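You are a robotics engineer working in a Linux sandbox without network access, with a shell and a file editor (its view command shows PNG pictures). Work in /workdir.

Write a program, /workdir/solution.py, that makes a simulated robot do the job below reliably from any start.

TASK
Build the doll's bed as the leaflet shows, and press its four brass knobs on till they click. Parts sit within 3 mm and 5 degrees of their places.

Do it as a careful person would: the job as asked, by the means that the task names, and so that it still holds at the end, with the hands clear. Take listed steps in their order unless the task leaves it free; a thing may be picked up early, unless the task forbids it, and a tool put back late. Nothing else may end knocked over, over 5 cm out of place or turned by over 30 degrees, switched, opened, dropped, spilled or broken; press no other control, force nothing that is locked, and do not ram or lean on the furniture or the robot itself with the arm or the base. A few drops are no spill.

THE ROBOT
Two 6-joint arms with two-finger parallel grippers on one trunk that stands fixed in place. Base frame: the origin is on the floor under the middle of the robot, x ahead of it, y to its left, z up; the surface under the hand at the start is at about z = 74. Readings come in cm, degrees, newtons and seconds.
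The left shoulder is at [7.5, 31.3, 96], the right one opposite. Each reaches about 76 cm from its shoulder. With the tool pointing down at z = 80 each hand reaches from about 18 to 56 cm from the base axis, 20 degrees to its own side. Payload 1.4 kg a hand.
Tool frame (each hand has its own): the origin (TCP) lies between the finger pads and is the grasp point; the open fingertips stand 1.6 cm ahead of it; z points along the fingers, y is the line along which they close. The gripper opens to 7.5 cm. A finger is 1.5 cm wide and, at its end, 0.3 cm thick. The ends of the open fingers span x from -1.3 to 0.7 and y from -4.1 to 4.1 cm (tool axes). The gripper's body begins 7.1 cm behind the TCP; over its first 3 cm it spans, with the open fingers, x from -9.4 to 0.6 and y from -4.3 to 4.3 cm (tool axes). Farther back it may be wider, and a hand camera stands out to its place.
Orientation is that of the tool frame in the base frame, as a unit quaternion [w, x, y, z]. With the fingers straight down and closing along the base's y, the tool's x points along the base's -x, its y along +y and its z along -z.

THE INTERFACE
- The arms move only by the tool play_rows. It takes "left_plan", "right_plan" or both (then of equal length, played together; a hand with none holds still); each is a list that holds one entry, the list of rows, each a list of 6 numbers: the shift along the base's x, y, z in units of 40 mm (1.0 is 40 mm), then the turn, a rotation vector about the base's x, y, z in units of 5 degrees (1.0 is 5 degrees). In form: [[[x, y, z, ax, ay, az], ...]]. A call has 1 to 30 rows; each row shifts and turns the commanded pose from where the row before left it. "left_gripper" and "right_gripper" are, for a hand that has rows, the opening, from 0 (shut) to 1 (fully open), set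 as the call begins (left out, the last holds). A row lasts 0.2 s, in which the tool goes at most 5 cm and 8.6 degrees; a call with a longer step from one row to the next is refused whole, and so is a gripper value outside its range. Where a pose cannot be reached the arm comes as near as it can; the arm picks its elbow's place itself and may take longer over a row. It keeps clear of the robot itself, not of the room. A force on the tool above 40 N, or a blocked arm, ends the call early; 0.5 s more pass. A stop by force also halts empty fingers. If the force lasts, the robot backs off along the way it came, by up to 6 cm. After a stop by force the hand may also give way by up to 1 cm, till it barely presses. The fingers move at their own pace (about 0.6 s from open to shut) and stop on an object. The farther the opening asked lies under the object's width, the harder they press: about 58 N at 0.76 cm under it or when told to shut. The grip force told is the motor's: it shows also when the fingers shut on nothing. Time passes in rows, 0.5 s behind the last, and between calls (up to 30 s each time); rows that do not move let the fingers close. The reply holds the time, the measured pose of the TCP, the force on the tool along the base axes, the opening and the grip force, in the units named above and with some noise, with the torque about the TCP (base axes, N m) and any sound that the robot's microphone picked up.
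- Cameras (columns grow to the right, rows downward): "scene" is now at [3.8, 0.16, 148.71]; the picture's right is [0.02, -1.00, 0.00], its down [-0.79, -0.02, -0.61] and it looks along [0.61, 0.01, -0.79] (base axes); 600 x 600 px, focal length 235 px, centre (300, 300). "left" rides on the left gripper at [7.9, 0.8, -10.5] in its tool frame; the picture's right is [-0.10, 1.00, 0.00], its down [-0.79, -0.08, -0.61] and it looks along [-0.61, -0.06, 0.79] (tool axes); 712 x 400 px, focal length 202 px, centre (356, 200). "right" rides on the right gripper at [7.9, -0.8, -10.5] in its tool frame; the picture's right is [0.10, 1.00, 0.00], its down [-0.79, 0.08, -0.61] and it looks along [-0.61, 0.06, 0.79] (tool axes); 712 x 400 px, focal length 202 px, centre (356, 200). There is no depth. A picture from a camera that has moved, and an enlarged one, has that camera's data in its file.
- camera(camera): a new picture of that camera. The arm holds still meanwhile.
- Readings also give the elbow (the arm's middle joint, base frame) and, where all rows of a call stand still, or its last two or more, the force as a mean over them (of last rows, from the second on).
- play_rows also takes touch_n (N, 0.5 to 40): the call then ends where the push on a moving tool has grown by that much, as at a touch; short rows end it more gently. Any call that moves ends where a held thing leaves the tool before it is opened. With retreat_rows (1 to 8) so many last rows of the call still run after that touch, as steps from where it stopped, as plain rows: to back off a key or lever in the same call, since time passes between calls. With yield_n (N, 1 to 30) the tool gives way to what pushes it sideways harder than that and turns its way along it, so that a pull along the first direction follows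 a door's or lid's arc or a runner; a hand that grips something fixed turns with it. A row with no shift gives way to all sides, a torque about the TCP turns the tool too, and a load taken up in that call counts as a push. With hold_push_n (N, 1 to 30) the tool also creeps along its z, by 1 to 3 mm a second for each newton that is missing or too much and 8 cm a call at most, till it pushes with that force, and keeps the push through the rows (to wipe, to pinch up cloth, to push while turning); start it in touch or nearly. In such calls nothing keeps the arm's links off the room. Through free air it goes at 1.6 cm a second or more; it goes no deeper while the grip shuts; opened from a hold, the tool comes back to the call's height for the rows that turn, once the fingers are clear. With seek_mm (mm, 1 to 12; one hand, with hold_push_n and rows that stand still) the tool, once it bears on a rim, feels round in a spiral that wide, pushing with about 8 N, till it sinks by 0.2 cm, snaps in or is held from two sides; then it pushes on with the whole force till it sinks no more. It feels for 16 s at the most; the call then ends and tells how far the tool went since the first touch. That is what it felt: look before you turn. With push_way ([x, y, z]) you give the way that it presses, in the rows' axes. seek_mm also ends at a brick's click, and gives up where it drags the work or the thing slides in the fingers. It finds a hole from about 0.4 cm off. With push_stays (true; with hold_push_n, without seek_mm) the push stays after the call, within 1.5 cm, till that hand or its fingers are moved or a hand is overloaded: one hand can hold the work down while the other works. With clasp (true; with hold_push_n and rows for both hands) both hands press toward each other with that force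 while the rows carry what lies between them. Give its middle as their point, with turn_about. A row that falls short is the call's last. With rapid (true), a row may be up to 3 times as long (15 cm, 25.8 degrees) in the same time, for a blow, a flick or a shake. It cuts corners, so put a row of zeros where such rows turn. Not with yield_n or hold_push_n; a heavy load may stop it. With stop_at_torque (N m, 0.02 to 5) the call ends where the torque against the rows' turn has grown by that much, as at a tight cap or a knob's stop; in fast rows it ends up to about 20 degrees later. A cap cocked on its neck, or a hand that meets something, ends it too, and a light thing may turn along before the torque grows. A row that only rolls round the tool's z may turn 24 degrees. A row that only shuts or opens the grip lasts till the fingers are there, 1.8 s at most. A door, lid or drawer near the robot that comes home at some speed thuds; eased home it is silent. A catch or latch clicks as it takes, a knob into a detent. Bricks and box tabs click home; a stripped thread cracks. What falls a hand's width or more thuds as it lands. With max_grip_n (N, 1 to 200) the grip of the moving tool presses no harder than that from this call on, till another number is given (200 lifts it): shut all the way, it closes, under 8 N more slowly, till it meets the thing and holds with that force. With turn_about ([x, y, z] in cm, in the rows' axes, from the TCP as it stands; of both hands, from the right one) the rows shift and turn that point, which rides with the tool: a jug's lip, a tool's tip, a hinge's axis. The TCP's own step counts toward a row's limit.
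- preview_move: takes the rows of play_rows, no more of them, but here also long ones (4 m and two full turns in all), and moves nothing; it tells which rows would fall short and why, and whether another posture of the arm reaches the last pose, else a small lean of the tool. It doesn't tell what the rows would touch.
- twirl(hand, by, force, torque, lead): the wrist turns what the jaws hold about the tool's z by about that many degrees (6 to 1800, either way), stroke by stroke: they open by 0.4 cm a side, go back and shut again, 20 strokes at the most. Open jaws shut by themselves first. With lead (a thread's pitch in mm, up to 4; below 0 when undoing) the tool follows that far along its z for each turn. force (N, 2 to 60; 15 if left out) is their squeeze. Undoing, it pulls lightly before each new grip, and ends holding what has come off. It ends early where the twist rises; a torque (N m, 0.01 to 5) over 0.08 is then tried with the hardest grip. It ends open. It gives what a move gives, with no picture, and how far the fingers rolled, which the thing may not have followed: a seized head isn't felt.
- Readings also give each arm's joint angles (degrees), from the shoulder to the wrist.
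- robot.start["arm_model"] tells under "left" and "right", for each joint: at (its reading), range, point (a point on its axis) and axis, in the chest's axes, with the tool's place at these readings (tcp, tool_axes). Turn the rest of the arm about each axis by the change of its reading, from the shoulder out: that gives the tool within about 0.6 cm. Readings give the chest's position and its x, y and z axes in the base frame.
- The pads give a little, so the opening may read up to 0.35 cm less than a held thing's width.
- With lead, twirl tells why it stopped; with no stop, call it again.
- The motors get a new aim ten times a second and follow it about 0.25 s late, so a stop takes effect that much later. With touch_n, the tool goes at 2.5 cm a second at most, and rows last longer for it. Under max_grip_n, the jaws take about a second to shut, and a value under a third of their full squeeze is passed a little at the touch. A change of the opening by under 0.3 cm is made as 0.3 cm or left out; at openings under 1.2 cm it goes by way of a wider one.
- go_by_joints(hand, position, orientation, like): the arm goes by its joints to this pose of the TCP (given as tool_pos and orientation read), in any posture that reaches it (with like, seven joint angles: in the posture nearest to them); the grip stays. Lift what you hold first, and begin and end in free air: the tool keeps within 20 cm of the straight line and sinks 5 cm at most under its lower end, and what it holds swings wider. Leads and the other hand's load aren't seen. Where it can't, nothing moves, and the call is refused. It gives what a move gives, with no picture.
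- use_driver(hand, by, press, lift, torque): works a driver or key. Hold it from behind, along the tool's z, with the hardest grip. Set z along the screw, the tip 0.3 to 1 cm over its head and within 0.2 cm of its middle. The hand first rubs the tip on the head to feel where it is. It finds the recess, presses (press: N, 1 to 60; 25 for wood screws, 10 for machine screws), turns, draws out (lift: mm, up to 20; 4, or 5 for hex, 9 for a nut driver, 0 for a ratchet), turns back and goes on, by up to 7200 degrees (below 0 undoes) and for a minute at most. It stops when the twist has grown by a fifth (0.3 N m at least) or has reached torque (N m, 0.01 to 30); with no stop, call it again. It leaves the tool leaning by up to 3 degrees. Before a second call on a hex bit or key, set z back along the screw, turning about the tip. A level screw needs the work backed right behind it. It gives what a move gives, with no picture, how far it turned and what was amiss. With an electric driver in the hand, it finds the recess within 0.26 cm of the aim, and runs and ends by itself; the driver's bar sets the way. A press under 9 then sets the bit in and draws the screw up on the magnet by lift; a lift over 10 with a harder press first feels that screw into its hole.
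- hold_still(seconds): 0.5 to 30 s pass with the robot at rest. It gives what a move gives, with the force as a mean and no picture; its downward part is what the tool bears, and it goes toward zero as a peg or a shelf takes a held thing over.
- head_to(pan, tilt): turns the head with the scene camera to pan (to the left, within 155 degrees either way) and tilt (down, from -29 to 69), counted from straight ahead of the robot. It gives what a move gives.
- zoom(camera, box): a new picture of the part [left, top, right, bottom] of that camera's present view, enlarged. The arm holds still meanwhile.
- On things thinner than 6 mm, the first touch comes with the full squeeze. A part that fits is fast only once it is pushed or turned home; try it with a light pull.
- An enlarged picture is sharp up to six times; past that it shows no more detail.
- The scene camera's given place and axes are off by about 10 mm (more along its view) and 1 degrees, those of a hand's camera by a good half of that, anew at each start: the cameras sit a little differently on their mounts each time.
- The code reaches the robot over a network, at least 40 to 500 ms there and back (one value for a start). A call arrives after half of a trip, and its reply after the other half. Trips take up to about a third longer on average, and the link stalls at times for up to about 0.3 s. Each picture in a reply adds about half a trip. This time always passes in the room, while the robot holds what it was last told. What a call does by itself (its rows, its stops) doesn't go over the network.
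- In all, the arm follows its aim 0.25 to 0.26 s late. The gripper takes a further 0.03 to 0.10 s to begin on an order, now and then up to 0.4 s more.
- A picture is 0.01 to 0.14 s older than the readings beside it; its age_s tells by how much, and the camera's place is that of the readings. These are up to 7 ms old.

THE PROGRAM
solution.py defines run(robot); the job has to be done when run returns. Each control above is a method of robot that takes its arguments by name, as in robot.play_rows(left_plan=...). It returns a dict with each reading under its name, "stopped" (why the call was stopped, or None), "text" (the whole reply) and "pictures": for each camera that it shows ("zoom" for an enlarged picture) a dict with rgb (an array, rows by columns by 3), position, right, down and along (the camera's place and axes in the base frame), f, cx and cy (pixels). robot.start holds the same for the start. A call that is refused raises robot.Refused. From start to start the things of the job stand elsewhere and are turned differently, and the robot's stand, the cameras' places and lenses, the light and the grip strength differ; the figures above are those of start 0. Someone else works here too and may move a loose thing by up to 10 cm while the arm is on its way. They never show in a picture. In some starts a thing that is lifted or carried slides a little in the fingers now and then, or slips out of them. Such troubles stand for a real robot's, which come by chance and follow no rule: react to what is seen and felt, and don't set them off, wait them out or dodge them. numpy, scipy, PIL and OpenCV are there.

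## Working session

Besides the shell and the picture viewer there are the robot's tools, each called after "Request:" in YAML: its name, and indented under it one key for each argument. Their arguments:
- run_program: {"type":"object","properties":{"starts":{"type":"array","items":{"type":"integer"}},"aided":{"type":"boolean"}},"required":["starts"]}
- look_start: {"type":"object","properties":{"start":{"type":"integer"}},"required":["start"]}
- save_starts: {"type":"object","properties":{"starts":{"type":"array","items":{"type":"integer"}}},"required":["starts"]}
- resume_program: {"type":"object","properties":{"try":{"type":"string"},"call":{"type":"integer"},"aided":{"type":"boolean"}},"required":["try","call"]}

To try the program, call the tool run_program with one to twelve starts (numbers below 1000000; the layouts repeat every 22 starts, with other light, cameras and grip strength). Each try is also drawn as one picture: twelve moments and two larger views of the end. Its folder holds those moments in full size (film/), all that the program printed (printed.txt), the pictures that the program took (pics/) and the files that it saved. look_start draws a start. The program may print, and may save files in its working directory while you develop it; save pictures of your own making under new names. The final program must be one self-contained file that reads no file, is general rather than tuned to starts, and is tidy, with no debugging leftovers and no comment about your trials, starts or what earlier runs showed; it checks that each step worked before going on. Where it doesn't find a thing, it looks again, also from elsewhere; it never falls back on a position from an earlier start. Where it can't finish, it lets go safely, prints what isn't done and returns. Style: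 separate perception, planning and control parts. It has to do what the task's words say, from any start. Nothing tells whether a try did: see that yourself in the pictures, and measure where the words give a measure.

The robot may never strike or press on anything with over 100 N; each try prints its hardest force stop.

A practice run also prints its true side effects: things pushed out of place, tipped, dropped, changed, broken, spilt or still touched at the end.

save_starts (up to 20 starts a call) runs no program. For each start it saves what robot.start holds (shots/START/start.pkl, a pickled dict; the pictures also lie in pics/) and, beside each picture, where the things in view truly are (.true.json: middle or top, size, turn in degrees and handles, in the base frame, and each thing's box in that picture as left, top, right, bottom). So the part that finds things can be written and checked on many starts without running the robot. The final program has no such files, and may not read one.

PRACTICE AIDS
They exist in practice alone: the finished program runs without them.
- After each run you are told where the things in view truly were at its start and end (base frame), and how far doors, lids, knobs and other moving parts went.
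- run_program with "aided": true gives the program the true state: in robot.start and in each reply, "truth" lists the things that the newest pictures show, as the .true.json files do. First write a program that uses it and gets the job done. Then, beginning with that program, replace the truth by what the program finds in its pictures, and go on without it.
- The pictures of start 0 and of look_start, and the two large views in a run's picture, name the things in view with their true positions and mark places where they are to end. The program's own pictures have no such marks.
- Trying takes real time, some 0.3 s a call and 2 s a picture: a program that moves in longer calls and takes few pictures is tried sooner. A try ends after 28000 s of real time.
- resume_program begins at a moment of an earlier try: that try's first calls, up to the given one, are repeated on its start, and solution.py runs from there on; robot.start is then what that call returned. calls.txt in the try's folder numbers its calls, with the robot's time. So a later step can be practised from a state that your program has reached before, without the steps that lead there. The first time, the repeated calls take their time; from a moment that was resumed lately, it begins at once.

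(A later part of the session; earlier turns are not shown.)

```bash
cd /workdir && cat src/d_find.py
```

```text
# ======================================================================================
# Perception: finding the board and the loose parts
# ======================================================================================

def camera_pose(picture):
    u, _, vt = np.linalg.svd(np.c_[picture["right"], picture["down"], picture["along"]])
    return Pose(picture["position"], u @ vt)


def ramp(value, low, high):
    return np.clip((value - low) / (high - low), 0, 1)


def green_view(picture, camera):
    """A view that shows only what is green."""
    red, green, blue = np.moveaxis(View(picture, camera).smooth, 2, 0)
    shade = 60 + 120 * ramp(green - red, -0.08, 0.04) * (green > blue - 0.1)
    return View({**picture, "rgb": np.dstack([shade] * 3).astype(np.uint8)}, camera)


def guess_board(green, level):
    """Where a rectangle of the board's size covers the most green."""
    xs, ys = np.arange(10, 105, 0.5), np.arange(-95, 95, 0.5)
    grid = np.stack(np.broadcast_arrays(xs[:, None], ys, level), -1)
    felt = cv2.remap(green.rgb[..., 0], green.project(grid)[0].astype(np.float32), None, cv2.INTER_LINEAR)
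    felt = ramp(felt.astype(np.float32), 60, 180)
    span = np.arange(-52, 52.1, 0.5)
    offsets = np.stack(np.broadcast_arrays(span[:, None], span, 0), -1)
    guesses = []
    for yaw in np.arange(-30, 30.1, 1.5):
        outside = np.max(np.abs(offsets @ rot(EZ, yaw))[..., :2] - BOARD_HALF, -1)
        kernel = (outside < 0) - 2.0 * ((outside > 0) & (outside < 3))
        score = cv2.filter2D(felt, -1, kernel, borderType=cv2.BORDER_CONSTANT)
        i, j = np.unravel_index(score.argmax(), score.shape)
        guesses.append((score[i, j], flat_pose(xs[i], ys[j], level, yaw)))
    return max(guesses, key=first)[1]


def mosaic(pictures, camera):
    """One view made of enlargements of the same camera, the first of them at the back."""
    f = max(picture["f"] for picture in pictures[1:])
    spans = [(np.array([(0, 0), picture["rgb"].shape[1::-1]]) - (picture["cx"], picture["cy"]))
             * f / picture["f"] for picture in pictures]
    low, high = np.min(spans[1:], (0, 1)), np.max(spans[1:], (0, 1))
    size = np.ceil(high - low).astype(int)
    rgb = np.zeros((size[1], size[0], 3), np.uint8)
    for picture, span in zip(pictures, spans):
        scale = f / picture["f"]
        warp = np.c_[scale * np.eye(2), span[0] - low + (scale - 1) / 2]
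        cv2.warpAffine(picture["rgb"], warp, tuple(size), rgb, cv2.INTER_LINEAR, cv2.BORDER_TRANSPARENT)
    return View({"rgb": rgb, "f": f, "cx": -low[0], "cy": -low[1]}, camera)


class Part(Frame):
    """A thing of the job, with the uncertainty of its pose in its parent's axes."""

    def __init__(self, kind, pose):
        super().__init__(pose, None, SOLIDS[kind])
        self.kind, self.family, self.slot = kind, family(kind), None
        self.set_loose(pose)

    def set_loose(self, pose, leeway=1.0):
        """Takes the part as lying by itself at a pose."""
        self.place(pose)
        self.doubt = on_table(0.12, 7 / self.solid.radius) * leeway

    @property
    def middle(self):
        return self.pose(self.solid.centre)

    def corners(self, margin=0.0):
        return self.pose(self.solid.box(margin))


def floor_at(board, x, y):
    """Height of what lies under places: the felt, or the table beside it."""
    local = board.pose.inv(np.stack(np.broadcast_arrays(x, y, 0.0), -1))
    return board.pose.p[2] - BOARD_THICK * np.any(np.abs(local[..., :2]) > BOARD_HALF, -1)


def on_edge(kind, pose, board):
    """Whether a part lies across the board's edge, where it may tilt."""
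    return kind in ("slat", "rail", "knob") and np.ptp(floor_at(board, *pose(SOLIDS[kind].box())[:, :2].T)) > 0


def bedded(kind, pose, board):
    """The pose near this one in which a slat or rail lies lowest on the board's edge and the table."""
    solid = SOLIDS[kind]
    level = resting(kind, rot(EZ, pose.yaw) @ rot(EX, nearest_roll(kind, pose)), *pose(solid.centre)[:2], 0)
    points, middle = level(solid.points[::5]), level(solid.centre)
    rows, sunk = np.c_[points[:, :2] - middle[:2], np.ones(len(points))], floor_at(board, *points[:, :2].T) - points[:, 2]
    *slope, rise = optimize.linprog(EZ, -rows, -sunk, bounds=[(-0.4, 0.4), (-0.4, 0.4), (None, None)]).x
    return level.turned(swing(EZ, unit(EZ - (*slope, 0))), middle).shifted(EZ * rise)


def looseness(kind, pose, tilting=False):
    """How a resting part may differ from a rough guess."""
    if kind == "knob":
        tilt = 12 if tilting or pose.tilt > 120 else 3
        return freedom((0.4, 0.4, 0.3 * tilting), (tilt, tilt, 15))
    turn = np.radians(45 / SOLIDS[kind].radius)
    along = np.diag([1.1, 0.5, 0.4 * tilting, 0.05 * tilting, 0.6 * turn * tilting, turn])
    return np.kron(np.eye(2), rot(EZ, pose.yaw)) @ along[:, along.any(0)]


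class Finder:
    """Finds parts in one view: by colour and contrast first, then by fitting their edges."""

    NEUTRAL = 0.4
    SURE = 0.66

    def __init__(self, view, board, known, felt):
        self.view, self.board, self.known = view, board, list(known)
        self.colour = view.blurred(1.5)
        self.hidden = view.cover(self.known)
        red, green, blue = np.moveaxis(self.colour - felt.astype(np.float32), 2, 0)
        warm, yellow = red - green, green - blue
        self.materials = {"wood": ramp(warm, 0.16, 0.28) * ramp(warm, 0.85, 0.7),
                          "paint": ramp(green, 0.1, 0.35) * ramp(warm, 0.36, 0.27),
                          "heart": cv2.dilate(ramp(warm, 0.6, 0.8), np.ones((7, 7))),
                          "brass": ramp(yellow - 0.6 * warm, 0.08, 0.28) * ramp(warm, 0.1, 0.2)}

    def _at(self, image, points):
        pixels, depth = self.view.project(points)
        u, v = (np.clip(pixels[..., a] + 0.5, 0, self.view.size[a] - 1).astype(int) for a in (0, 1))
        inside = (depth > 1) & (u > 0) & (v > 0) & (u < self.view.size[0] - 1) & (v < self.view.size[1] - 1)
        return image[v, u], inside & (self.hidden[v, u] == 0)

    def _rest(self, kind, R, x, y):
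        in_holder = family(kind) == "panel" and R[2, 2] > 0.7
        return resting(kind, R, x, y, floor_at(self.board, x, y) + HOLDER_FLOOR * in_holder)

    @staticmethod
    def _probes(kind):
        """Points in a part, each with its material, and the line and girth that it has there."""
        if kind == "knob":
            return [(np.zeros(3), "brass", axis, np.full(3, 0.75))
                    for axis in (EX, EY, unit(EX + EY), unit(EX - EY))]
        if family(kind) == "panel":
            shoulder, _, tip = PANELS[kind]
            return [(EZ * (tip + 1.7), "heart", None, None)] + [
                (np.array([x, 0, z]), "paint", None, None)
                for x in (-6.5, 6.5, -3, 3) for z in (shoulder - 0.6, shoulder - 2)]
        probes = []
        for low, high in SOLIDS[kind].bulk:
            half, axis = (high - low) / 2, np.eye(3)[np.argmax(high - low)]
            for share in (0, -0.85, 0.85, -0.45, 0.45) if half.max() > 3 else ():
                probes.append(((low + high) / 2 + share * half * axis, "paint" if kind == "slat" else "wood",
                               axis, half * (1 - axis)))
        return sorted(probes, key=lambda probe: abs(probe[0][0]))

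    def proposals(self, kind, roll, places):
        """Poses of a part that lies in this way over one of the places, the likeliest first."""
        solid, probes = SOLIDS[kind], self._probes(kind)
        period = 360 if family(kind) in ("end", "panel") and roll else 180
        yaws = np.linspace(0, period, 1 if kind == "knob" else int(solid.high[0] * period / 32), endpoint=False)
        R = spin(2, yaws) @ rot(EX, roll)
        lying = self._rest(kind, rot(EX, roll), *self.board.pose.p[:2])
        height = lying(solid.centre)[2] - self.board.pose.p[2]
        middles = np.c_[places, floor_at(self.board, *places.T) + height]
        if roll == 0 or period == 180:
            like, shown = self._at(self.materials[probes[0][1]], middles + R[0] @ (probes[0][0] - solid.centre))
            middles = middles[(like > 0.3) | ~shown & self.view.shows(middles)]
        spot, turn = np.mgrid[:len(middles), :len(yaws)].reshape(2, -1)
        score = np.zeros(len(spot))
        for k, (point, material, axis, girth) in enumerate(probes):
            inner = middles[spot] + (R @ (point - solid.centre))[turn]
            like, shown = self._at(self.materials[material], inner)
            if axis is not None:
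                across = unit(cross((R @ axis)[turn], inner - self.view.camera.pose.p))
                reach = np.abs(np.einsum("na,nab->nb", across, R[turn])) @ girth + 0.7
                colour, stands_out = self._at(self.colour, inner)[0], 0
                for side in (-1, 1):
                    beside, free = self._at(self.colour, inner + side * across * reach[:, None])
                    contrast = ramp(np.linalg.norm(beside - colour, axis=1), 0.08, 0.4)
                    stands_out = stands_out + np.where(free, contrast, 0.7) / 2
                like = like * stands_out ** 2
            score += np.where(shown, like, self.NEUTRAL)
            keep = score > 0.07 + 0.38 * k
            spot, turn, score = spot[keep], turn[keep], score[keep]
        if kind in ("slat", "rail"):
            for beyond in (-1.2, -2.4, 1.2, 2.4):
                ends = middles[spot] + R[turn, :, 0] * (np.sign(beyond) * solid.high[0] + beyond)
                like, shown = self._at(self.materials[probes[0][1]], ends)
                score -= np.where(shown, like, self.NEUTRAL) * 0.25
        while len(score):
            best = np.argmax(score)
            yield self._rest(kind, R[turn[best]], *middles[spot[best], :2])
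            near = np.linalg.norm(middles[spot] - middles[spot[best]], axis=1) < 2.0
            keep = ~(near & (np.abs(wrap(yaws[turn] - yaws[turn[best]], period)) < 15))
            spot, turn, score = spot[keep], turn[keep], score[keep]

    def overlap(self, pose):
        """How well a knob's outline covers the brass about it."""
        pieces = [self.view.project(pose(piece))[0] for piece in SOLIDS["knob"].pieces]
        reach = 2.1 * self.view.f / self.view.project(pose.p)[1]
        corner, scale = self.view.project(pose.p)[0] - reach, 24 / reach
        warp = np.c_[scale * np.eye(2), -scale * corner]
        brass, hidden = (cv2.warpAffine(image, warp, (48, 48)) for image in (self.materials["brass"], self.hidden))
        brass = ndimage.binary_fill_holes(cv2.morphologyEx(brass, cv2.MORPH_CLOSE, np.ones((5, 5))) > 0.4)
        drawn = np.zeros((48, 48), np.uint8)
        for pixels in pieces:
            cv2.fillConvexPoly(drawn, cv2.convexHull(((pixels - corner) * scale * 16).astype(np.int32)), 1, shift=4)
        drawn, seen = drawn > 0, hidden == 0
        return np.sum(drawn & brass & seen) / (np.sum((drawn | brass) & seen) + 10)

    def weigh(self, kind, pose, search=True):
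        """Fits a part from a rough guess; returns its merit and its pose."""
        body, tilting = Frame(pose, None, SOLIDS[kind]), on_edge(kind, pose, self.board)
        fit = Fit([self.view], [body], {body: looseness(kind, pose, tilting)}, self.known, 4 if kind == "knob" else 8)
        starts = [fit.x]
        if search:
            fit.search(tries=700, most=120)
            starts.append(fit.x)
        fit.refine_best(starts, (6, 3))
        merit, pose = fit.quality() - 0.004 * fit.x @ fit.x, body.pose
        if kind == "knob":
            return 0.35 * merit + 0.65 * self.overlap(pose), pose
        if tilting and merit > 0.5:
            body.local = bedded(kind, pose, self.board)
            fit = Fit([self.view], [body], {body: looseness(kind, pose)}, self.known, 8).refine((8, 5, 3))
            pose = body.pose if fit.quality() > merit - 0.12 else pose
        return merit, pose

    def identify(self, kind, pose):
        """Tries each way in which the part could lie at about this pose; returns the best."""
        x, y, _ = middle = pose(SOLIDS[kind].centre)
        if kind in ("slat", "rail"):
            guesses = [self._rest(kind, rot(EZ, pose.yaw) @ rot(EX, roll), x, y) for roll in ROLLS[kind]]
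            best = max((self.weigh(kind, guess) for guess in guesses), key=first)
            slid = [self.weigh(kind, best[1] @ Pose(EX * along), False) for along in (-1.5, -1, -0.5, 0.5, 1, 1.5)]
            return max([best] + slid, key=first)
        if kind != "knob":
            return self.weigh(kind, pose)
        middle = self._brass_middle(middle)
        guesses, floor = [], self._floor_under_knob(middle)
        for roll, step in zip(ROLLS[kind], (20, 360, 120)):
            for yaw in range(0, 360, step):
                guess = resting(kind, rot(EZ, yaw) @ rot(EX, roll), x, y, floor)
                spot = self.view.on_level(middle, guess(KNOB_BULK)[2])
                guesses.append(guess.shifted(spot - guess(KNOB_BULK)))
        guesses.sort(key=lambda guess: -self.overlap(guess))
        return max((self.weigh(kind, guess, False) for guess in guesses[:8]), key=first)

    def _brass_middle(self, point):
        """The pixel in the middle of the patch of brass near a point."""
        pixel, depth = self.view.project(point)
        disc = np.mgrid[-10:11, -10:11].reshape(2, -1).T / 10
        disc = disc[np.sum(disc ** 2, 1) <= 1] * 2.0 * self.view.f / depth
        for _ in range(3):
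            brass = cv2.remap(self.materials["brass"], (pixel + disc)[None].astype(np.float32), None,
                              cv2.INTER_LINEAR)[0]
            pixel = pixel + brass @ disc / (brass.sum() + 1)
        return pixel

    def _floor_under_knob(self, pixel):
        """The level on which a knob that shows at a pixel can lie: the felt, or the table clear of the board."""
        levels = self.board.pose.p[2] - np.array([0, BOARD_THICK])
        spots = self.board.pose.inv([self.view.on_level(pixel, level + 1.1) for level in levels])
        return levels[int(np.sum(np.max(np.abs(spots[:, :2]) - BOARD_HALF, 1)) > 1)]

    def collides(self, kind, pose):
        """Whether a part at this pose would share its room with a known one."""
        balls = SOLIDS[kind].balls
        return any(np.mean(box_gaps(pose(balls[:, :3]), [other]) < 0.3 * balls[:, 3]) > 0.2
                   for other in self.known if isinstance(other, Part))

    def find(self, kind, count, places, rolls=None, patience=6):
        """Up to `count` parts of a kind over the places; they join the known bodies."""
        found = []
        for roll in rolls or ROLLS[family(kind)][:1]:
            misses = 0
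            for pose in self.proposals(kind, roll, places):
                if len(found) == count or misses > patience:
                    break
                if self.collides(kind, pose):
                    continue
                merit, pose = self.identify(kind, pose) if kind == "knob" else self.weigh(kind, pose)
                if merit > 0.35 and kind in ("slat", "rail"):
                    merit, pose = max((merit, pose), self.identify(kind, pose), key=first)
                if merit > self.SURE and not self.collides(kind, pose):
                    found.append(Part(kind, pose))
                    self.known.append(found[-1])
                    self.hidden |= self.view.cover(found[-1:])
                else:
                    misses += 1
        return found


def felt_colour(view, board):
    """The felt's log colour in a view, by which the other colours are judged."""
    spots = board.pose(np.mgrid[-16:17:2, -42:43:2, 0:1].reshape(3, -1).T)
    u, v = view.project(spots[view.shows(spots)])[0].astype(int).T
    colours = view.blurred(1.5)[v, u]
    return np.median(colours[np.argsort(colours[:, 0] - colours[:, 1])[:len(colours) // 2 + 1]], 0)
```

```bash
cd /workdir && cat src/e_world.py
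```

```text
# ======================================================================================
# Perception: the model of the world, kept up to date by looks
# ======================================================================================

class ArmModel:
    """Where one arm, its fingers and its camera truly stand."""

    def __init__(self, drive, picture):
        self.drive, self.side, self.linkage = drive, drive.side, drive.linkage
        self.calibration = Calibration(self.linkage)
        self.tool = Frame(self.linkage.pose(drive.q))
        self.camera = Frame(self.tool.pose.inv @ camera_pose(picture), self.tool)
        self.fingers = {s: Frame(Pose(), self.tool, solid) for s, solid in FINGER_SOLIDS.items()}
        self.links = {k: Frame(Pose(), None, solid) for k, solid in LINK_SCREENS.items()}
        self.bodies = [*self.fingers.values(), *self.links.values(),
                       *(Frame(Pose(), self.fingers[s], solid) for s, solid in FINGER_FEET.items()),
                       Frame(Pose(), self.tool, PALM), Frame(Pose(), self.tool, CAMERA_MOUNT)]
        self.update()

    def update(self):
        self.q, self.opening = self.drive.q, self.drive.reading("width")
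        places, axes = self.calibration.chain(self.q)
        self.tool.local = Pose(places[-1], axes[-1])
        for k, link in self.links.items():
            link.local = Pose(places[k], axes[k])
        for side, finger in self.fingers.items():
            finger.local = Pose((0, side * self.opening / 2, 0))

    def fit_camera(self, pictures):
        """Finds how the camera sits on the hand from the open fingers in its pictures."""
        views = [View(picture, self.camera) for picture in pictures]
        fit = Fit(views, self.fingers.values(), {self.camera: freedom(0.6, 0.4)}, spacing=5)
        fit.search()
        fit.refine((5, 3, 2))


class World:
    """The board, the parts, the arms and the cameras. Places count from the board as first seen."""

    BOARD_LEVEL = 74.9
    WORK_AREA = box(-25, 23, -56, 62, -1, 5)
    BED_ROOM = box(-10, 10, -16, 16, 0, 14)
    POOR = 0.35

    def __init__(self, link, drives):
        self.link = link
        self.start_pictures = link.readings["pictures"]
        self.arms = [ArmModel(drive, self.start_pictures[drive.side]) for drive in drives]
        self.scene = Frame(camera_pose(self.start_pictures["scene"]))
        cameras = {"scene": self.scene, **{arm.side: arm.camera for arm in self.arms}}
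        self.wide = {name: View(self.start_pictures[name], camera) for name, camera in cameras.items()}
        self.board = Frame(Pose(), None, SOLIDS["board"])
        self.bed = Frame(Pose())
        self.parts, self.holder, self.felt = [], None, {}

    def update(self):
        for arm in self.arms:
            arm.update()

    @property
    def things(self):
        return self.parts + [self.holder] * (self.holder is not None)

    @property
    def screens(self):
        return [body for arm in self.arms for body in arm.bodies]

    def loose(self, kind=None):
        return [part for part in self.parts if part.slot is None and kind in (None, part.kind)]

    def missing(self, kind):
        return COUNTS[kind] - sum(part.kind == kind for part in self.parts)

    def held(self, body):
        return any(body.rides_on(arm.tool) for arm in self.arms)

    def forget(self, part):
        self.parts.remove(part)
        if part.slot:
            part.slot.part = None

    # ---- pictures ---------------------------------------------------------------------

    def _window(self, name, points, most):
        """The part of a camera's picture that holds these points; None where it is most of it."""
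        wide = self.wide[name]
        points = points[wide.shows(points, -60)]
        if not len(points):
            return None
        pixels = np.clip(wide.project(points)[0], 0, wide.size)
        half = max(np.max(np.ptp(pixels, axis=0) / wide.size), 1 / most) * wide.size / 2
        middle = np.clip((pixels.min(0) + pixels.max(0)) / 2, half, wide.size - half)
        return np.r_[middle - half, middle + half] if half[0] < 0.4 * wide.size[0] else None

    def scene_view(self, points):
        return View(self.link.picture("scene", self._window("scene", points, 6)), self.scene)

    def hand_view(self, arm, points=np.zeros((0, 3))):
        self.update()
        return View(self.link.picture(arm.side, self._window(arm.side, points, 3.5)), arm.camera)

    def overview(self, wide):
        """The whole work area, put together from enlargements of the scene camera."""
        strips = [self.board.pose(box(-25, 23, y, y + 43, -1, 5)) for y in (-57, -19, 19)]
        return mosaic([wide] + [self.link.picture("scene", self._window("scene", strip, 6)) for strip in strips],
                      self.scene)

    # ---- finding ----------------------------------------------------------------------

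    def first_survey(self):
        """Finds the board, fits the scene camera to it, and finds the parts."""
        wide = self.link.picture("scene")
        green = green_view(wide, self.scene)
        self.board.local = guess_board(green, self.BOARD_LEVEL)
        free = {self.board: on_table(1.5, 1.5), self.scene: freedom((0, 0, 1.2), 1.0)}
        fit = Fit([green], [Frame(Pose(), self.board, SOLIDS["felt"])], free)
        fit.search()
        fit.refine((4, 3))
        view = self.overview(wide)
        if Fit([view], [self.board], free).refine((8, 5, 3)).quality() < 0.5:
            return False
        self.find_missing(view)
        for end in self.loose("tall end"):
            end.local = nearest_twin(end.kind, end.pose, self.board.pose)
        free = {thing: thing.doubt for thing in self.things}
        Fit([view], self.things + [self.board], {**free, self.scene: freedom(0.3, 0.2)}, self.screens).refine()
        return True

    def survey(self):
        """Checks everything in an overview, and looks for the parts that aren't where they were."""
        view = self.overview(self.link.picture("scene"))
        self._follow_board(view)
        for end in [part for part in self.parts if part.slot and part.family == "end"]:
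            self._follow_end(end, view)
        for part in self._strays(self.fit([view], {self.bed: on_table(0.1, 0.3)}), 10):
            self.forget(part)
        self.find_missing(view, every_way=True)

    def _follow_board(self, view):
        """If the board has slid, so has what lies on it."""
        self.update()
        before = self.board.pose
        fit = Fit([view], [self.board], {self.board: on_table(0.5, 0.7)}, self.things + self.screens)
        fit.search()
        if fit.refine().quality() < 0.5 or max(before.gap_to(self.board.pose)) < 0.2:
            fit.undo()
        for frame in self.things + [self.bed]:
            if frame.parent is None and floor_at(self.board, *frame.pose.p[:2]) == self.BOARD_LEVEL:
                frame.local = self.board.pose @ before.inv @ frame.local

    def _follow_end(self, end, view):
        """Looks for an end of the bed ever farther from where it stood; if it is gone, forgets it."""
        bodies, screens = [part for part in self.parts if part.rides_on(end)], self.things + self.screens
        as_known = Fit([view], bodies, {end: end.doubt}, screens).refine()
        as_known.undo()
        if as_known.seen(end) < 40 or as_known.quality(end) > 0.7:
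            return
        for shift, turn in ((0.4, 1.5), (1.5, 5), (4, 12)):
            fit = Fit([view], bodies, {end: on_table(shift, turn)}, screens)
            fit.search()
            if fit.refine().quality(end) > 0.7:
                return
            fit.undo()
        if as_known.quality(end) < 0.3:
            self.forget(end)

    def _strays(self, fit, points):
        """The loose parts that should show in a fit's views but don't."""
        return [part for part in self.loose()
                if part.parent is None and fit.seen(part) >= points and fit.quality(part) < self.POOR]

    def _finder(self, view):
        if view.camera not in self.felt:
            self.felt[view.camera] = felt_colour(view, self.board)
        return Finder(view, self.board, self.things + self.screens, self.felt[view.camera])

    def find_missing(self, view, every_way=False):
        """Looks through one view for the parts whose places aren't known."""
        self.update()
        finder = self._finder(view)
        if not any(map(self.missing, COUNTS)) and self.holder:
            return
        low, high = self.WORK_AREA[0], self.WORK_AREA[-1]
        places = self.board.pose(np.mgrid[low[0]:high[0]:0.55, low[1]:high[1]:0.55, 0:1].reshape(3, -1).T)
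        places = places[view.shows(places, -20)][:, :2]
        for usual in (True, False) if every_way else (True,):
            for kind in filter(self.missing, COUNTS):
                rolls = ROLLS[family(kind)][:1] if usual else ROLLS[family(kind)][1:2]
                if usual or kind != "knob":
                    self.parts += finder.find(kind, self.missing(kind), places, rolls)
        panels = [part.pose for part in self.loose() if part.family == "panel" and part.pose.tilt < 20]
        if self.holder is None and len(panels) == 2:
            middle = (panels[0].p + panels[1].p) / 2
            self.holder = Part("holder", flat_pose(*middle[:2], self.board.pose.p[2], panels[0].yaw))

    # ---- tracking ---------------------------------------------------------------------

    def fit(self, views, suspects=None):
        """Fits the model to new views, and teaches the arms' calibrations by it.

        `suspects` are frames that may be off by more than usual. The bed keeps its shape
        unless it is one of them.
        """
        self.update()
        suspects = suspects or {}
        for part in self.parts:
            if part.slot and part.family != "end" and not self.held(part):
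                part.place(nearest_twin(part.kind, part.slot.pose, part.pose), part.parent)
        arms = [arm for arm in self.arms if any(view.camera is arm.camera for view in views)]
        things = [thing for thing in self.things if thing in suspects or not self.held(thing) and any(
            view.shows(thing.pose(thing.solid.balls[:, :3])).any() for view in views)]
        free = {thing: thing.doubt for thing in things if thing.slot is None or self.bed in suspects}
        free.update({self.bed: on_table(0.1, 0.3), self.scene: freedom(0.06, 0.04), **suspects})
        free.update({arm.tool: arm.calibration.doubt(arm.q) for arm in arms})
        scene, fit = self.scene.local, Fit(views, things + [self.board], free, self.things + self.screens)
        for arm in arms:
            fit.search_for(arm.tool, [body for body in fit.bodies if not self.held(body)],
                           [view for view in views if view.camera is arm.camera])
        starts = [fit.x.copy()]
        for frame in suspects:
            fit.search_for(frame, [thing for thing in things if thing.rides_on(frame)])
            starts.append(fit.x.copy())
        if fit.refine_best(starts, (7, 4, 3)).quality() < self.POOR:
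            fit.undo()
        else:
            for arm in arms:
                slot = fit.slots[arm.tool]
                arm.calibration.learn(arm.q, arm.tool.pose, fit.covariance[slot, slot])
        self.scene.local = scene
        self.update()
        return fit

    def look(self, arm, suspects=None):
        """Fits the model to a hand's picture, and has a survey settle what doesn't fit."""
        view = self.hand_view(arm)
        if self._strays(self.fit([view], suspects), 30):
            self.survey()
        return view

    def study(self, arm, focus, suspects=None):
        """Looks closely at points of the bed: from the hand, the head, and the other hand if it keeps watch."""
        views = [self.hand_view(arm), self.scene_view(np.vstack([focus, self.bed.pose(self.BED_ROOM)]))]
        for other in self.arms:
            about = (focus[:, None] + box(-1, 1, -1, 1, -1, 1) * (2 if other is arm else 5)).reshape(-1, 3)
            if (self._window(arm.side, about, 3.5) is not None if other is arm
                    else self.wide[other.side].shows(focus, 20).all()):
                views.append(self.hand_view(other, about))
        return self.fit(views, {self.bed: on_table(0.2, 0.6), **(suspects or {})})

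    def inspect(self, part, arm):
        """Looks from a hand how a loose part lies; returns whether it is still there."""
        about = part.corners(2.5)
        self.parts.remove(part)
        views = [self.hand_view(arm)]
        self.fit(views)
        views += [self.hand_view(arm, about)] if part.kind == "knob" else []
        finder = self._finder(views[-1])
        as_known, afresh = finder.weigh(part.kind, part.pose), finder.identify(part.kind, part.pose)
        merit, pose = afresh if afresh[0] > as_known[0] + 0.04 * (part.kind != "knob") else as_known
        if merit < 0.5:
            self.find_missing(views[0])
            return False
        part.local, tilting = pose, on_edge(part.kind, pose, self.board)
        views += [self.scene_view(about)] if tilting else []
        Fit(views, [part], {part: looseness(part.kind, pose, tilting)}, self.things + self.screens, 5).refine((7, 4, 3))
        part.set_loose(part.pose)
        self.parts.append(part)
        return True

    def check_grip(self, part, arm):
        """Looks how a bar lies in the fingers, if need be all along its length; returns how far off it is."""
        view, planned = self.hand_view(arm), part.local
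        best = (self.fit([view], {part: part.doubt}).quality(part) + 0.1, part.local)
        for along in np.arange(-0.9, 0.91, 0.12) * part.solid.high[0] if best[0] < 0.76 else ():
            part.local = planned @ Pose(EX * along)
            fit = Fit([view], [part], {part: part.doubt * 2}, self.things + self.screens)
            fit.search(tries=900)
            best = max(best, (fit.refine().quality(), part.local), key=first)
        part.local = best[1]
        return planned.gap_to(part.local)[0]

    def confirm(self, part, slot, arm):
        """Looks whether a part that was let go sits in its slot; if so, it joins the bed."""
        on_end = part.family in ("panel", "knob")
        part.place(part.pose, slot.supports[0].part if on_end else self.bed)
        part.slot = slot.part = None
        tilt = 6 if part.kind == "knob" else np.degrees(0.7 / part.solid.radius)
        leeway = on_table(0.3, 2) if part.family == "end" else freedom((0.15, 0.15, 0.5), (tilt, tilt, tilt / 3))
        dragged = {support.part: on_table(0.15, 1) for support in slot.supports if part.kind == "rail"}
        fit = self.study(arm, part.corners(), {part: leeway, **dragged})
        quality, stances = fit.quality(part), slot.stances(part.pose)
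        if len(stances) > 1 or not slot.holds(part.pose) and part.family != "end":
            rivals = []
            for pose in [part.pose] + stances:
                part.place(pose, part.parent)
                rival = Fit(fit.views, [part], {part: leeway * 0.15}, self.things + self.screens).refine((4, 3))
                rivals.append((rival.quality() + 0.08 * (pose in stances), part.local))
            quality, part.local = max(rivals, key=first)
        if quality < 0.45 or not slot.holds(part.pose):
            part.set_loose(part.pose)
            return False
        part.place(nearest_twin(part.kind, part.pose, slot.pose), part.parent)
        part.slot, slot.part = slot, part
        part.doubt = on_table(0.1, 0.35) if part.family == "end" else freedom(0.06, np.degrees(0.05 / part.solid.radius))
        return True
```

```bash
cd /workdir && cat src/f_grasps.py
```

```text
# ======================================================================================
# Planning: grasps, and the places of the parts in the bed
# ======================================================================================

class Grasp:
    """The tool's pose in a part's frame, and the part's width between the fingers.

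    In a rough grasp the tool comes to another pose, `approach`, and the part turns as it is gripped.
    """

    def __init__(self, local, width, cost, approach=None, span=None):
        self.local, self.width, self.cost, self.rough = local, width, cost, approach is not None
        self.approach, self.span = approach or local, span or width


def leaning(lean, yaw=0):
    """Tool axes that point down; a lean above zero lowers the camera's side."""
    return rot(EZ, yaw) @ rot(EY, 180 - lean)


def pinch(point, R, pad=(-0.3, 0, 0.5)):
    """The tool pose that brings a spot between the pads to a point."""
    return Pose(point - R @ pad, R)


def bar_grasps(section, alongs, leans, foot, reach, yaws=(0,)):
    """Grasps from above on a bar along x; the fingers end `foot` over its underside."""
    y0, y1, z0 = section
    for along, lean, yaw in itertools.product(alongs, leans, yaws):
        tool = pinch(np.array([along, (y0 + y1) / 2, 0]), leaning(lean, yaw), (-0.2, 0, 0.9))
        z, front, back = FINGER_CUTS[:3, :3].T
        lowest = tool(np.c_[np.r_[front, back], np.zeros(6), np.r_[z, z]])[:, 2].min()
        yield Grasp(tool.shifted(EZ * (z0 + foot - lowest)), y1 - y0, (lean / 45) ** 2 + (along / reach) ** 2)


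def knob_grasps(pad, cost):
    """Grasps across a knob's ball from all round, `pad` ahead of the tool's origin."""
    return [Grasp(pinch(np.zeros(3), leaning(lean), (-0.1, 0, pad)), 2.2, cost + 0.3 * (lean / 90) ** 2)
            for lean in range(-180, 180, 15)]


def grasps_of(kind, roll=0, foot=None):
    """The grasps on a part; for slats and rails, those from the side that lies on top."""
    solid, leans = SOLIDS[kind], (-30, -15, 0, 15, 30, 42)
    if kind in ("slat", "rail"):
        lying = Pose(R=rot(EX, roll))
        corners = lying(solid.corners)
        section = corners[:, 1].min(), corners[:, 1].max(), corners[:, 2].min()
        alongs = (0, -2, 2, -3.6, 3.6) if kind == "slat" else (0, -2.4, 2.4, -5, 5, -7.2, 7.2)
        foot = foot or (0.8 if np.ptp(corners[:, 2]) > 1.8 else 0.35)
        upright = bar_grasps(section, alongs, leans, foot, solid.high[0] / 2, (0, 180) if roll % 180 else (0,))
        return [Grasp(lying.inv @ grasp.local, grasp.width, grasp.cost) for grasp in upright]
    if kind == "knob":
        return knob_grasps(1.0, 0)
    if family(kind) == "panel":
        shoulder, top, _ = PANELS[kind]
        return [Grasp(pinch(np.array([x, 0, shoulder + (top - shoulder) * np.sqrt(1 - (x / ARCH_HALF) ** 2) - 1.0]),
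                            leaning(lean)), 0.6, (lean / 60) ** 2 + (x / 6) ** 2)
                for x in (0, -2, 2, -4, 4) for lean in (-45, -30, -15, 0, 15, 30, 42, 52, 62, 72, 82)]
    post = np.array([-8.5, 0, POST_TOP[kind.split()[0]] - 1.4])
    return [*bar_grasps((-0.6, 0.6, BAR_BOTTOM), (0, 2.5), leans, 1.4, 6),
            *(Grasp(pinch(post, leaning(lean, yaw)), 2.2, 1 + (lean / 45) ** 2)
              for yaw in (0, 90, 180, 270) for lean in (-60, -45, -30, -15, 0, 15, 30, 45, 60))]


def rough_grasps(kind, roll):
    """Grasps askew or shallow, for parts that lie too far off or too close to something for a square one."""
    grasps = []
    if kind == "knob":
        grasps += knob_grasps(1.3, 2)
        for twist, half, lean, pad in itertools.product(range(30, 151, 30), (0, 180), (-15, 0, 15, 30), (1.05, 1.3)):
            tool = pinch(KNOB_BULK / 2, leaning(90) @ rot(EZ, twist + half) @ rot(EY, -lean), (-0.1, 0, pad))
            grasps.append(Grasp(tool, 2.8, 3 + (lean / 45) ** 2 + 8 * (pad - 1.05), tool, 3.2))
    elif kind in ("slat", "rail"):
        grasps += [Grasp(grasp.local, grasp.width, 2 + 3 * grasp.cost)
                   for grasp in grasps_of(kind, roll, BOARD_THICK + 0.25)]
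        up = rot(EX, roll)[2]
        for grasp, (twist, slant) in itertools.product(grasps_of(kind, roll), (
                (0, 10), (0, -10), (0, 20), (0, -20), (20, 0), (-20, 0), (35, 0), (-35, 0), (35, 10), (-35, 10),
                (35, -10), (-35, -10))):
            tool = grasp.local.turned(rot(up, twist) @ rot(EX, slant), grasp.local((-0.2, 0, 0.9)))
            span = grasp.width + abs(twist) / 14
            grasps.append(Grasp(grasp.local, grasp.width, grasp.cost + 1 + abs(twist) / 12 + abs(slant) / 6,
                                tool.shifted(up * abs(slant) * span * 0.006), span))
    return grasps


def pressing_grasps():
    """Deep grasps on an upright knob; at a slight lean the push goes through the wrist."""
    return [Grasp(pinch(np.zeros(3), leaning(lean), (-0.3, 0, 0.5)), 2.2, ((lean - 10) / 12) ** 2)
            for lean in (0, 5, 10, 15, 20, 27, 35)]


def straddling_grasps():
    """The fingertips in the slats' slots on both sides of a rail's tooth, just over their floors."""
    section = (-TOOTH / 2, TOOTH / 2, SLOT_FLOOR)
    return list(bar_grasps(section, (-SLAT_PITCH / 2, SLAT_PITCH / 2), (-30, -15, 0, 15, 30), 0.2, 9, (90,)))


def symmetries(kind):
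    """Turns under which a part looks the same, each with a cost; the tall end best keeps its facing."""
    return [(Pose(R=rot(EZ, yaw)), 4.0 * (kind == "tall end" and yaw > 0))
            for yaw in range(0, 360, 15 if kind == "knob" else 180)]


def nearest_twin(kind, pose, to):
    """The pose among a part's symmetric ones that is turned least from another."""
    if kind == "knob":
        return Pose(pose.p, swing(to.R[:, 2], pose.R[:, 2]) @ to.R)
    return min((pose @ turn for turn, _ in symmetries(kind)), key=lambda twin: twin.gap_to(to)[1])


def spanning(a, b):
    """The level pose midway between two points, with x from the first to the second."""
    return flat_pose(*(a + b) / 2, np.degrees(np.arctan2(b[1] - a[1], b[0] - a[0])))


# Heights over its seat at which a part could first touch the bed, and at which it enters its joint.
TOP = {"tall end": 0.0, "short end": 0.0, "rail": 3.0, "slat": 1.2, "knob": PEG_HEIGHT,
       "tall panel": POST_TOP["tall"] - PANEL_Z, "short panel": POST_TOP["short"] - PANEL_Z}
ENTRY = {**TOP, "rail": 2.8, "slat": 0.6}
HOVER = {kind: height + 2.2 for kind, height in TOP.items()}

# How far the corners of a part that counts as seated may be off, along its axes.
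SEATED = {"tall end": (1.0, 1.0, 0.3), "short end": (0.8, 0.3, 0.3), "rail": (0.3, 0.35, 0.35),
          "slat": (0.3, 0.3, 0.35), "knob": (0.4, 0.4, 0.55), **dict.fromkeys(PANELS, (0.4, 0.45, 0.4))}


def key_points(*rows):
    """Rows of a point and its tolerances along the same axes; a point off the middle has a twin."""
    rows = np.array([(*point, *tolerance) for point, tolerance in rows], float)
    return np.vstack([rows, (rows * (-1, -1, 1, 1, 1, 1))[rows[:, :2].any(1)]])


# What counts in lining up: the points that meet the joint, and one above them for the tilt.
FINGER_KEYS = key_points(((0, 1.5, 0.8), (0.2, 0.16, 0.18)), ((0, 0, -8), (0.6, 0.4, 9)))
JOINT_KEYS = {"tall end": key_points(((RAIL_X, 0, 0), (0.3, 0.08, 0.12)), ((0, 0, 7), (9, 0.2, 9))),
              "short end": key_points(((RAIL_X, 0, 0), (0.07, 0.06, 0.12)), ((0, 0, 7), (9, 0.15, 9))),
              "rail": key_points(((END_SPACING / 2, 0, 0), (0.09, 0.1, 0.17)), ((0, 0, 3), (9, 0.15, 9))),
              "slat": key_points(((5.1, 0, 0), (0.11, 0.1, 0.2)), ((0, 0, 3), (9, 0.17, 9))),
              "knob": key_points(((0, 0, -KNOB_MIDDLE), (0.05, 0.05, 0.17)), ((0, 0, 3), (0.25, 0.25, 9))),
              **{kind: key_points(((7.8, 0, 0), (0.1, 0.04, 0.18)), ((0, 0, 10), (9, 0.3, 9))) for kind in PANELS}}


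def joint_points(kind, pose):
    """The points at which a part at this pose meets its joint."""
    keys = JOINT_KEYS[kind]
    return pose(keys[keys[:, 5] < 1, :3])


class Slot:
    """One place in the bed: a point of the part that carries it, or the span between those of two."""

    def __init__(self, name, kind, supports, offset):
        self.name, self.kind, self.supports, self.offset = name, kind, supports, offset
        self.part = None
        self.top, self.entry, self.hover = TOP[kind], ENTRY[kind], HOVER[kind]

    @property
    def actual(self):
        return self.pose if self.part is None else self.part.pose

    @property
    def bearings(self):
        return [support.actual @ self.offset for support in self.supports] or [self.offset]

    @property
    def pose(self):
        bearings = self.bearings
        return bearings[0] if len(bearings) == 1 else spanning(*(bearing.p for bearing in bearings))

    @property
    def gate(self):
        """The pose on its way down at which the part enters its joint."""
        return self.pose.shifted(EZ * self.entry)

    def stances(self, pose):
        """The ways in which a part that was let go at about this pose may rest here."""
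        return [nearest_twin(self.kind, self.pose, pose)]

    def guides(self, pose):
        """Whether a part at this pose lies in the slot, but has yet to be slid home."""
        return False

    def holds(self, pose):
        """Whether a part at this pose sits in the slot."""
        seat, corners = nearest_twin(self.kind, self.pose, pose), SOLIDS[self.kind].box()
        return bool(np.all(np.abs((pose(corners) - seat(corners)) @ seat.R) < SEATED[self.kind]))


class RailSlot(Slot):
    """In the ends' notches a rail may ride on a bar, till it is slid to where its own notch meets that bar."""

    RIDE = NOTCH_FLOOR - RAIL_Z

    @property
    def gate(self):
        """The rail aims at the short end, which is the lighter one to take along to the right spacing."""
        return Pose(self.bearings[0].p, self.pose.R) @ Pose((END_SPACING / 2, 0, self.entry))

    def _offsets(self, pose):
        """How far a rail's joints with the short and the tall end are from their seats."""
        seat = self.pose
        joints = joint_points(self.kind, nearest_twin(self.kind, pose, seat))[::-1]
        return (joints - [bearing.p for bearing in self.bearings]) @ seat.R

    def stances(self, pose):
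        along = self._offsets(pose)[:, 0].mean()
        riding = [Pose((along, 0, (short + tall) / 2), rot(EY, np.degrees((short - tall) / END_SPACING)))
                  for short, tall in self.RIDE * np.array([(0, 1), (1, 0), (1, 1)])]
        return [nearest_twin(self.kind, self.pose @ stance, pose) for stance in [Pose()] + riding]

    def guides(self, pose):
        return pose.tilt < 15 and bool(np.all(np.abs(self._offsets(pose) - EZ * self.RIDE / 2) < (2.5, 0.45, 1.2)))

    def slide(self, pose):
        """The shift that takes a rail a little past its seat on the first bar that it rides on, or None."""
        along = [x for x, _, z in self._offsets(pose) if z > self.RIDE - 0.35]
        return -np.copysign(min(abs(along[0]) + 0.3, 0.6), along[0]) * self.pose.R[:, 0] if along else None


def skew(slot):
    """How far the part in a slot stands to one side of it."""
    return slot.pose.inv(slot.part.pose.p)[0]


def level_with_slot(part):
    """Where a part of the bed that was shifted comes down again."""
    return flat_pose(*part.pose.p[:2], part.slot.pose.p[2], part.pose.yaw)


def holder_slot(kind, pose):
    """The place in the holder from which a panel was taken."""
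    slot = Slot("holder", kind, [], flat_pose(*pose.p, pose.yaw))
    slot.top = slot.entry = SOLIDS["holder"].high[2] - HOLDER_FLOOR
    slot.hover = slot.top + 2.2
    return slot


def bed_slots(site):
    """The slots in the leaflet's order, for a bed about a site whose y points to the tall end."""
    tall = Slot("tall end", "tall end", [], site @ Pose(EY * END_SPACING / 2))
    short = Slot("short end", "short end", [tall], Pose(-EY * END_SPACING))
    ends = {"tall": tall, "short": short}
    rails = [RailSlot(f"{side} rail", "rail", [short, tall], Pose((x, 0, RAIL_Z)))
             for side, x in (("far", RAIL_X), ("near", -RAIL_X))]
    slats = [Slot(f"slat {k + 3}", "slat", rails[::-1], Pose((k * SLAT_PITCH, 0, SLAT_Z - RAIL_Z)))
             for k in (2, -2, 1, -1, 0)]
    panels = [Slot(f"{name} panel", f"{name} panel", [end], Pose(EZ * PANEL_Z)) for name, end in ends.items()]
    knobs = [Slot(f"{side} knob of the {name} end", "knob", [end], Pose((x, 0, POST_TOP[name] + KNOB_MIDDLE)))
             for side, x in (("far", PEG_X), ("near", -PEG_X)) for name, end in ends.items()]
    return [tall, short] + rails + slats + panels + knobs
```

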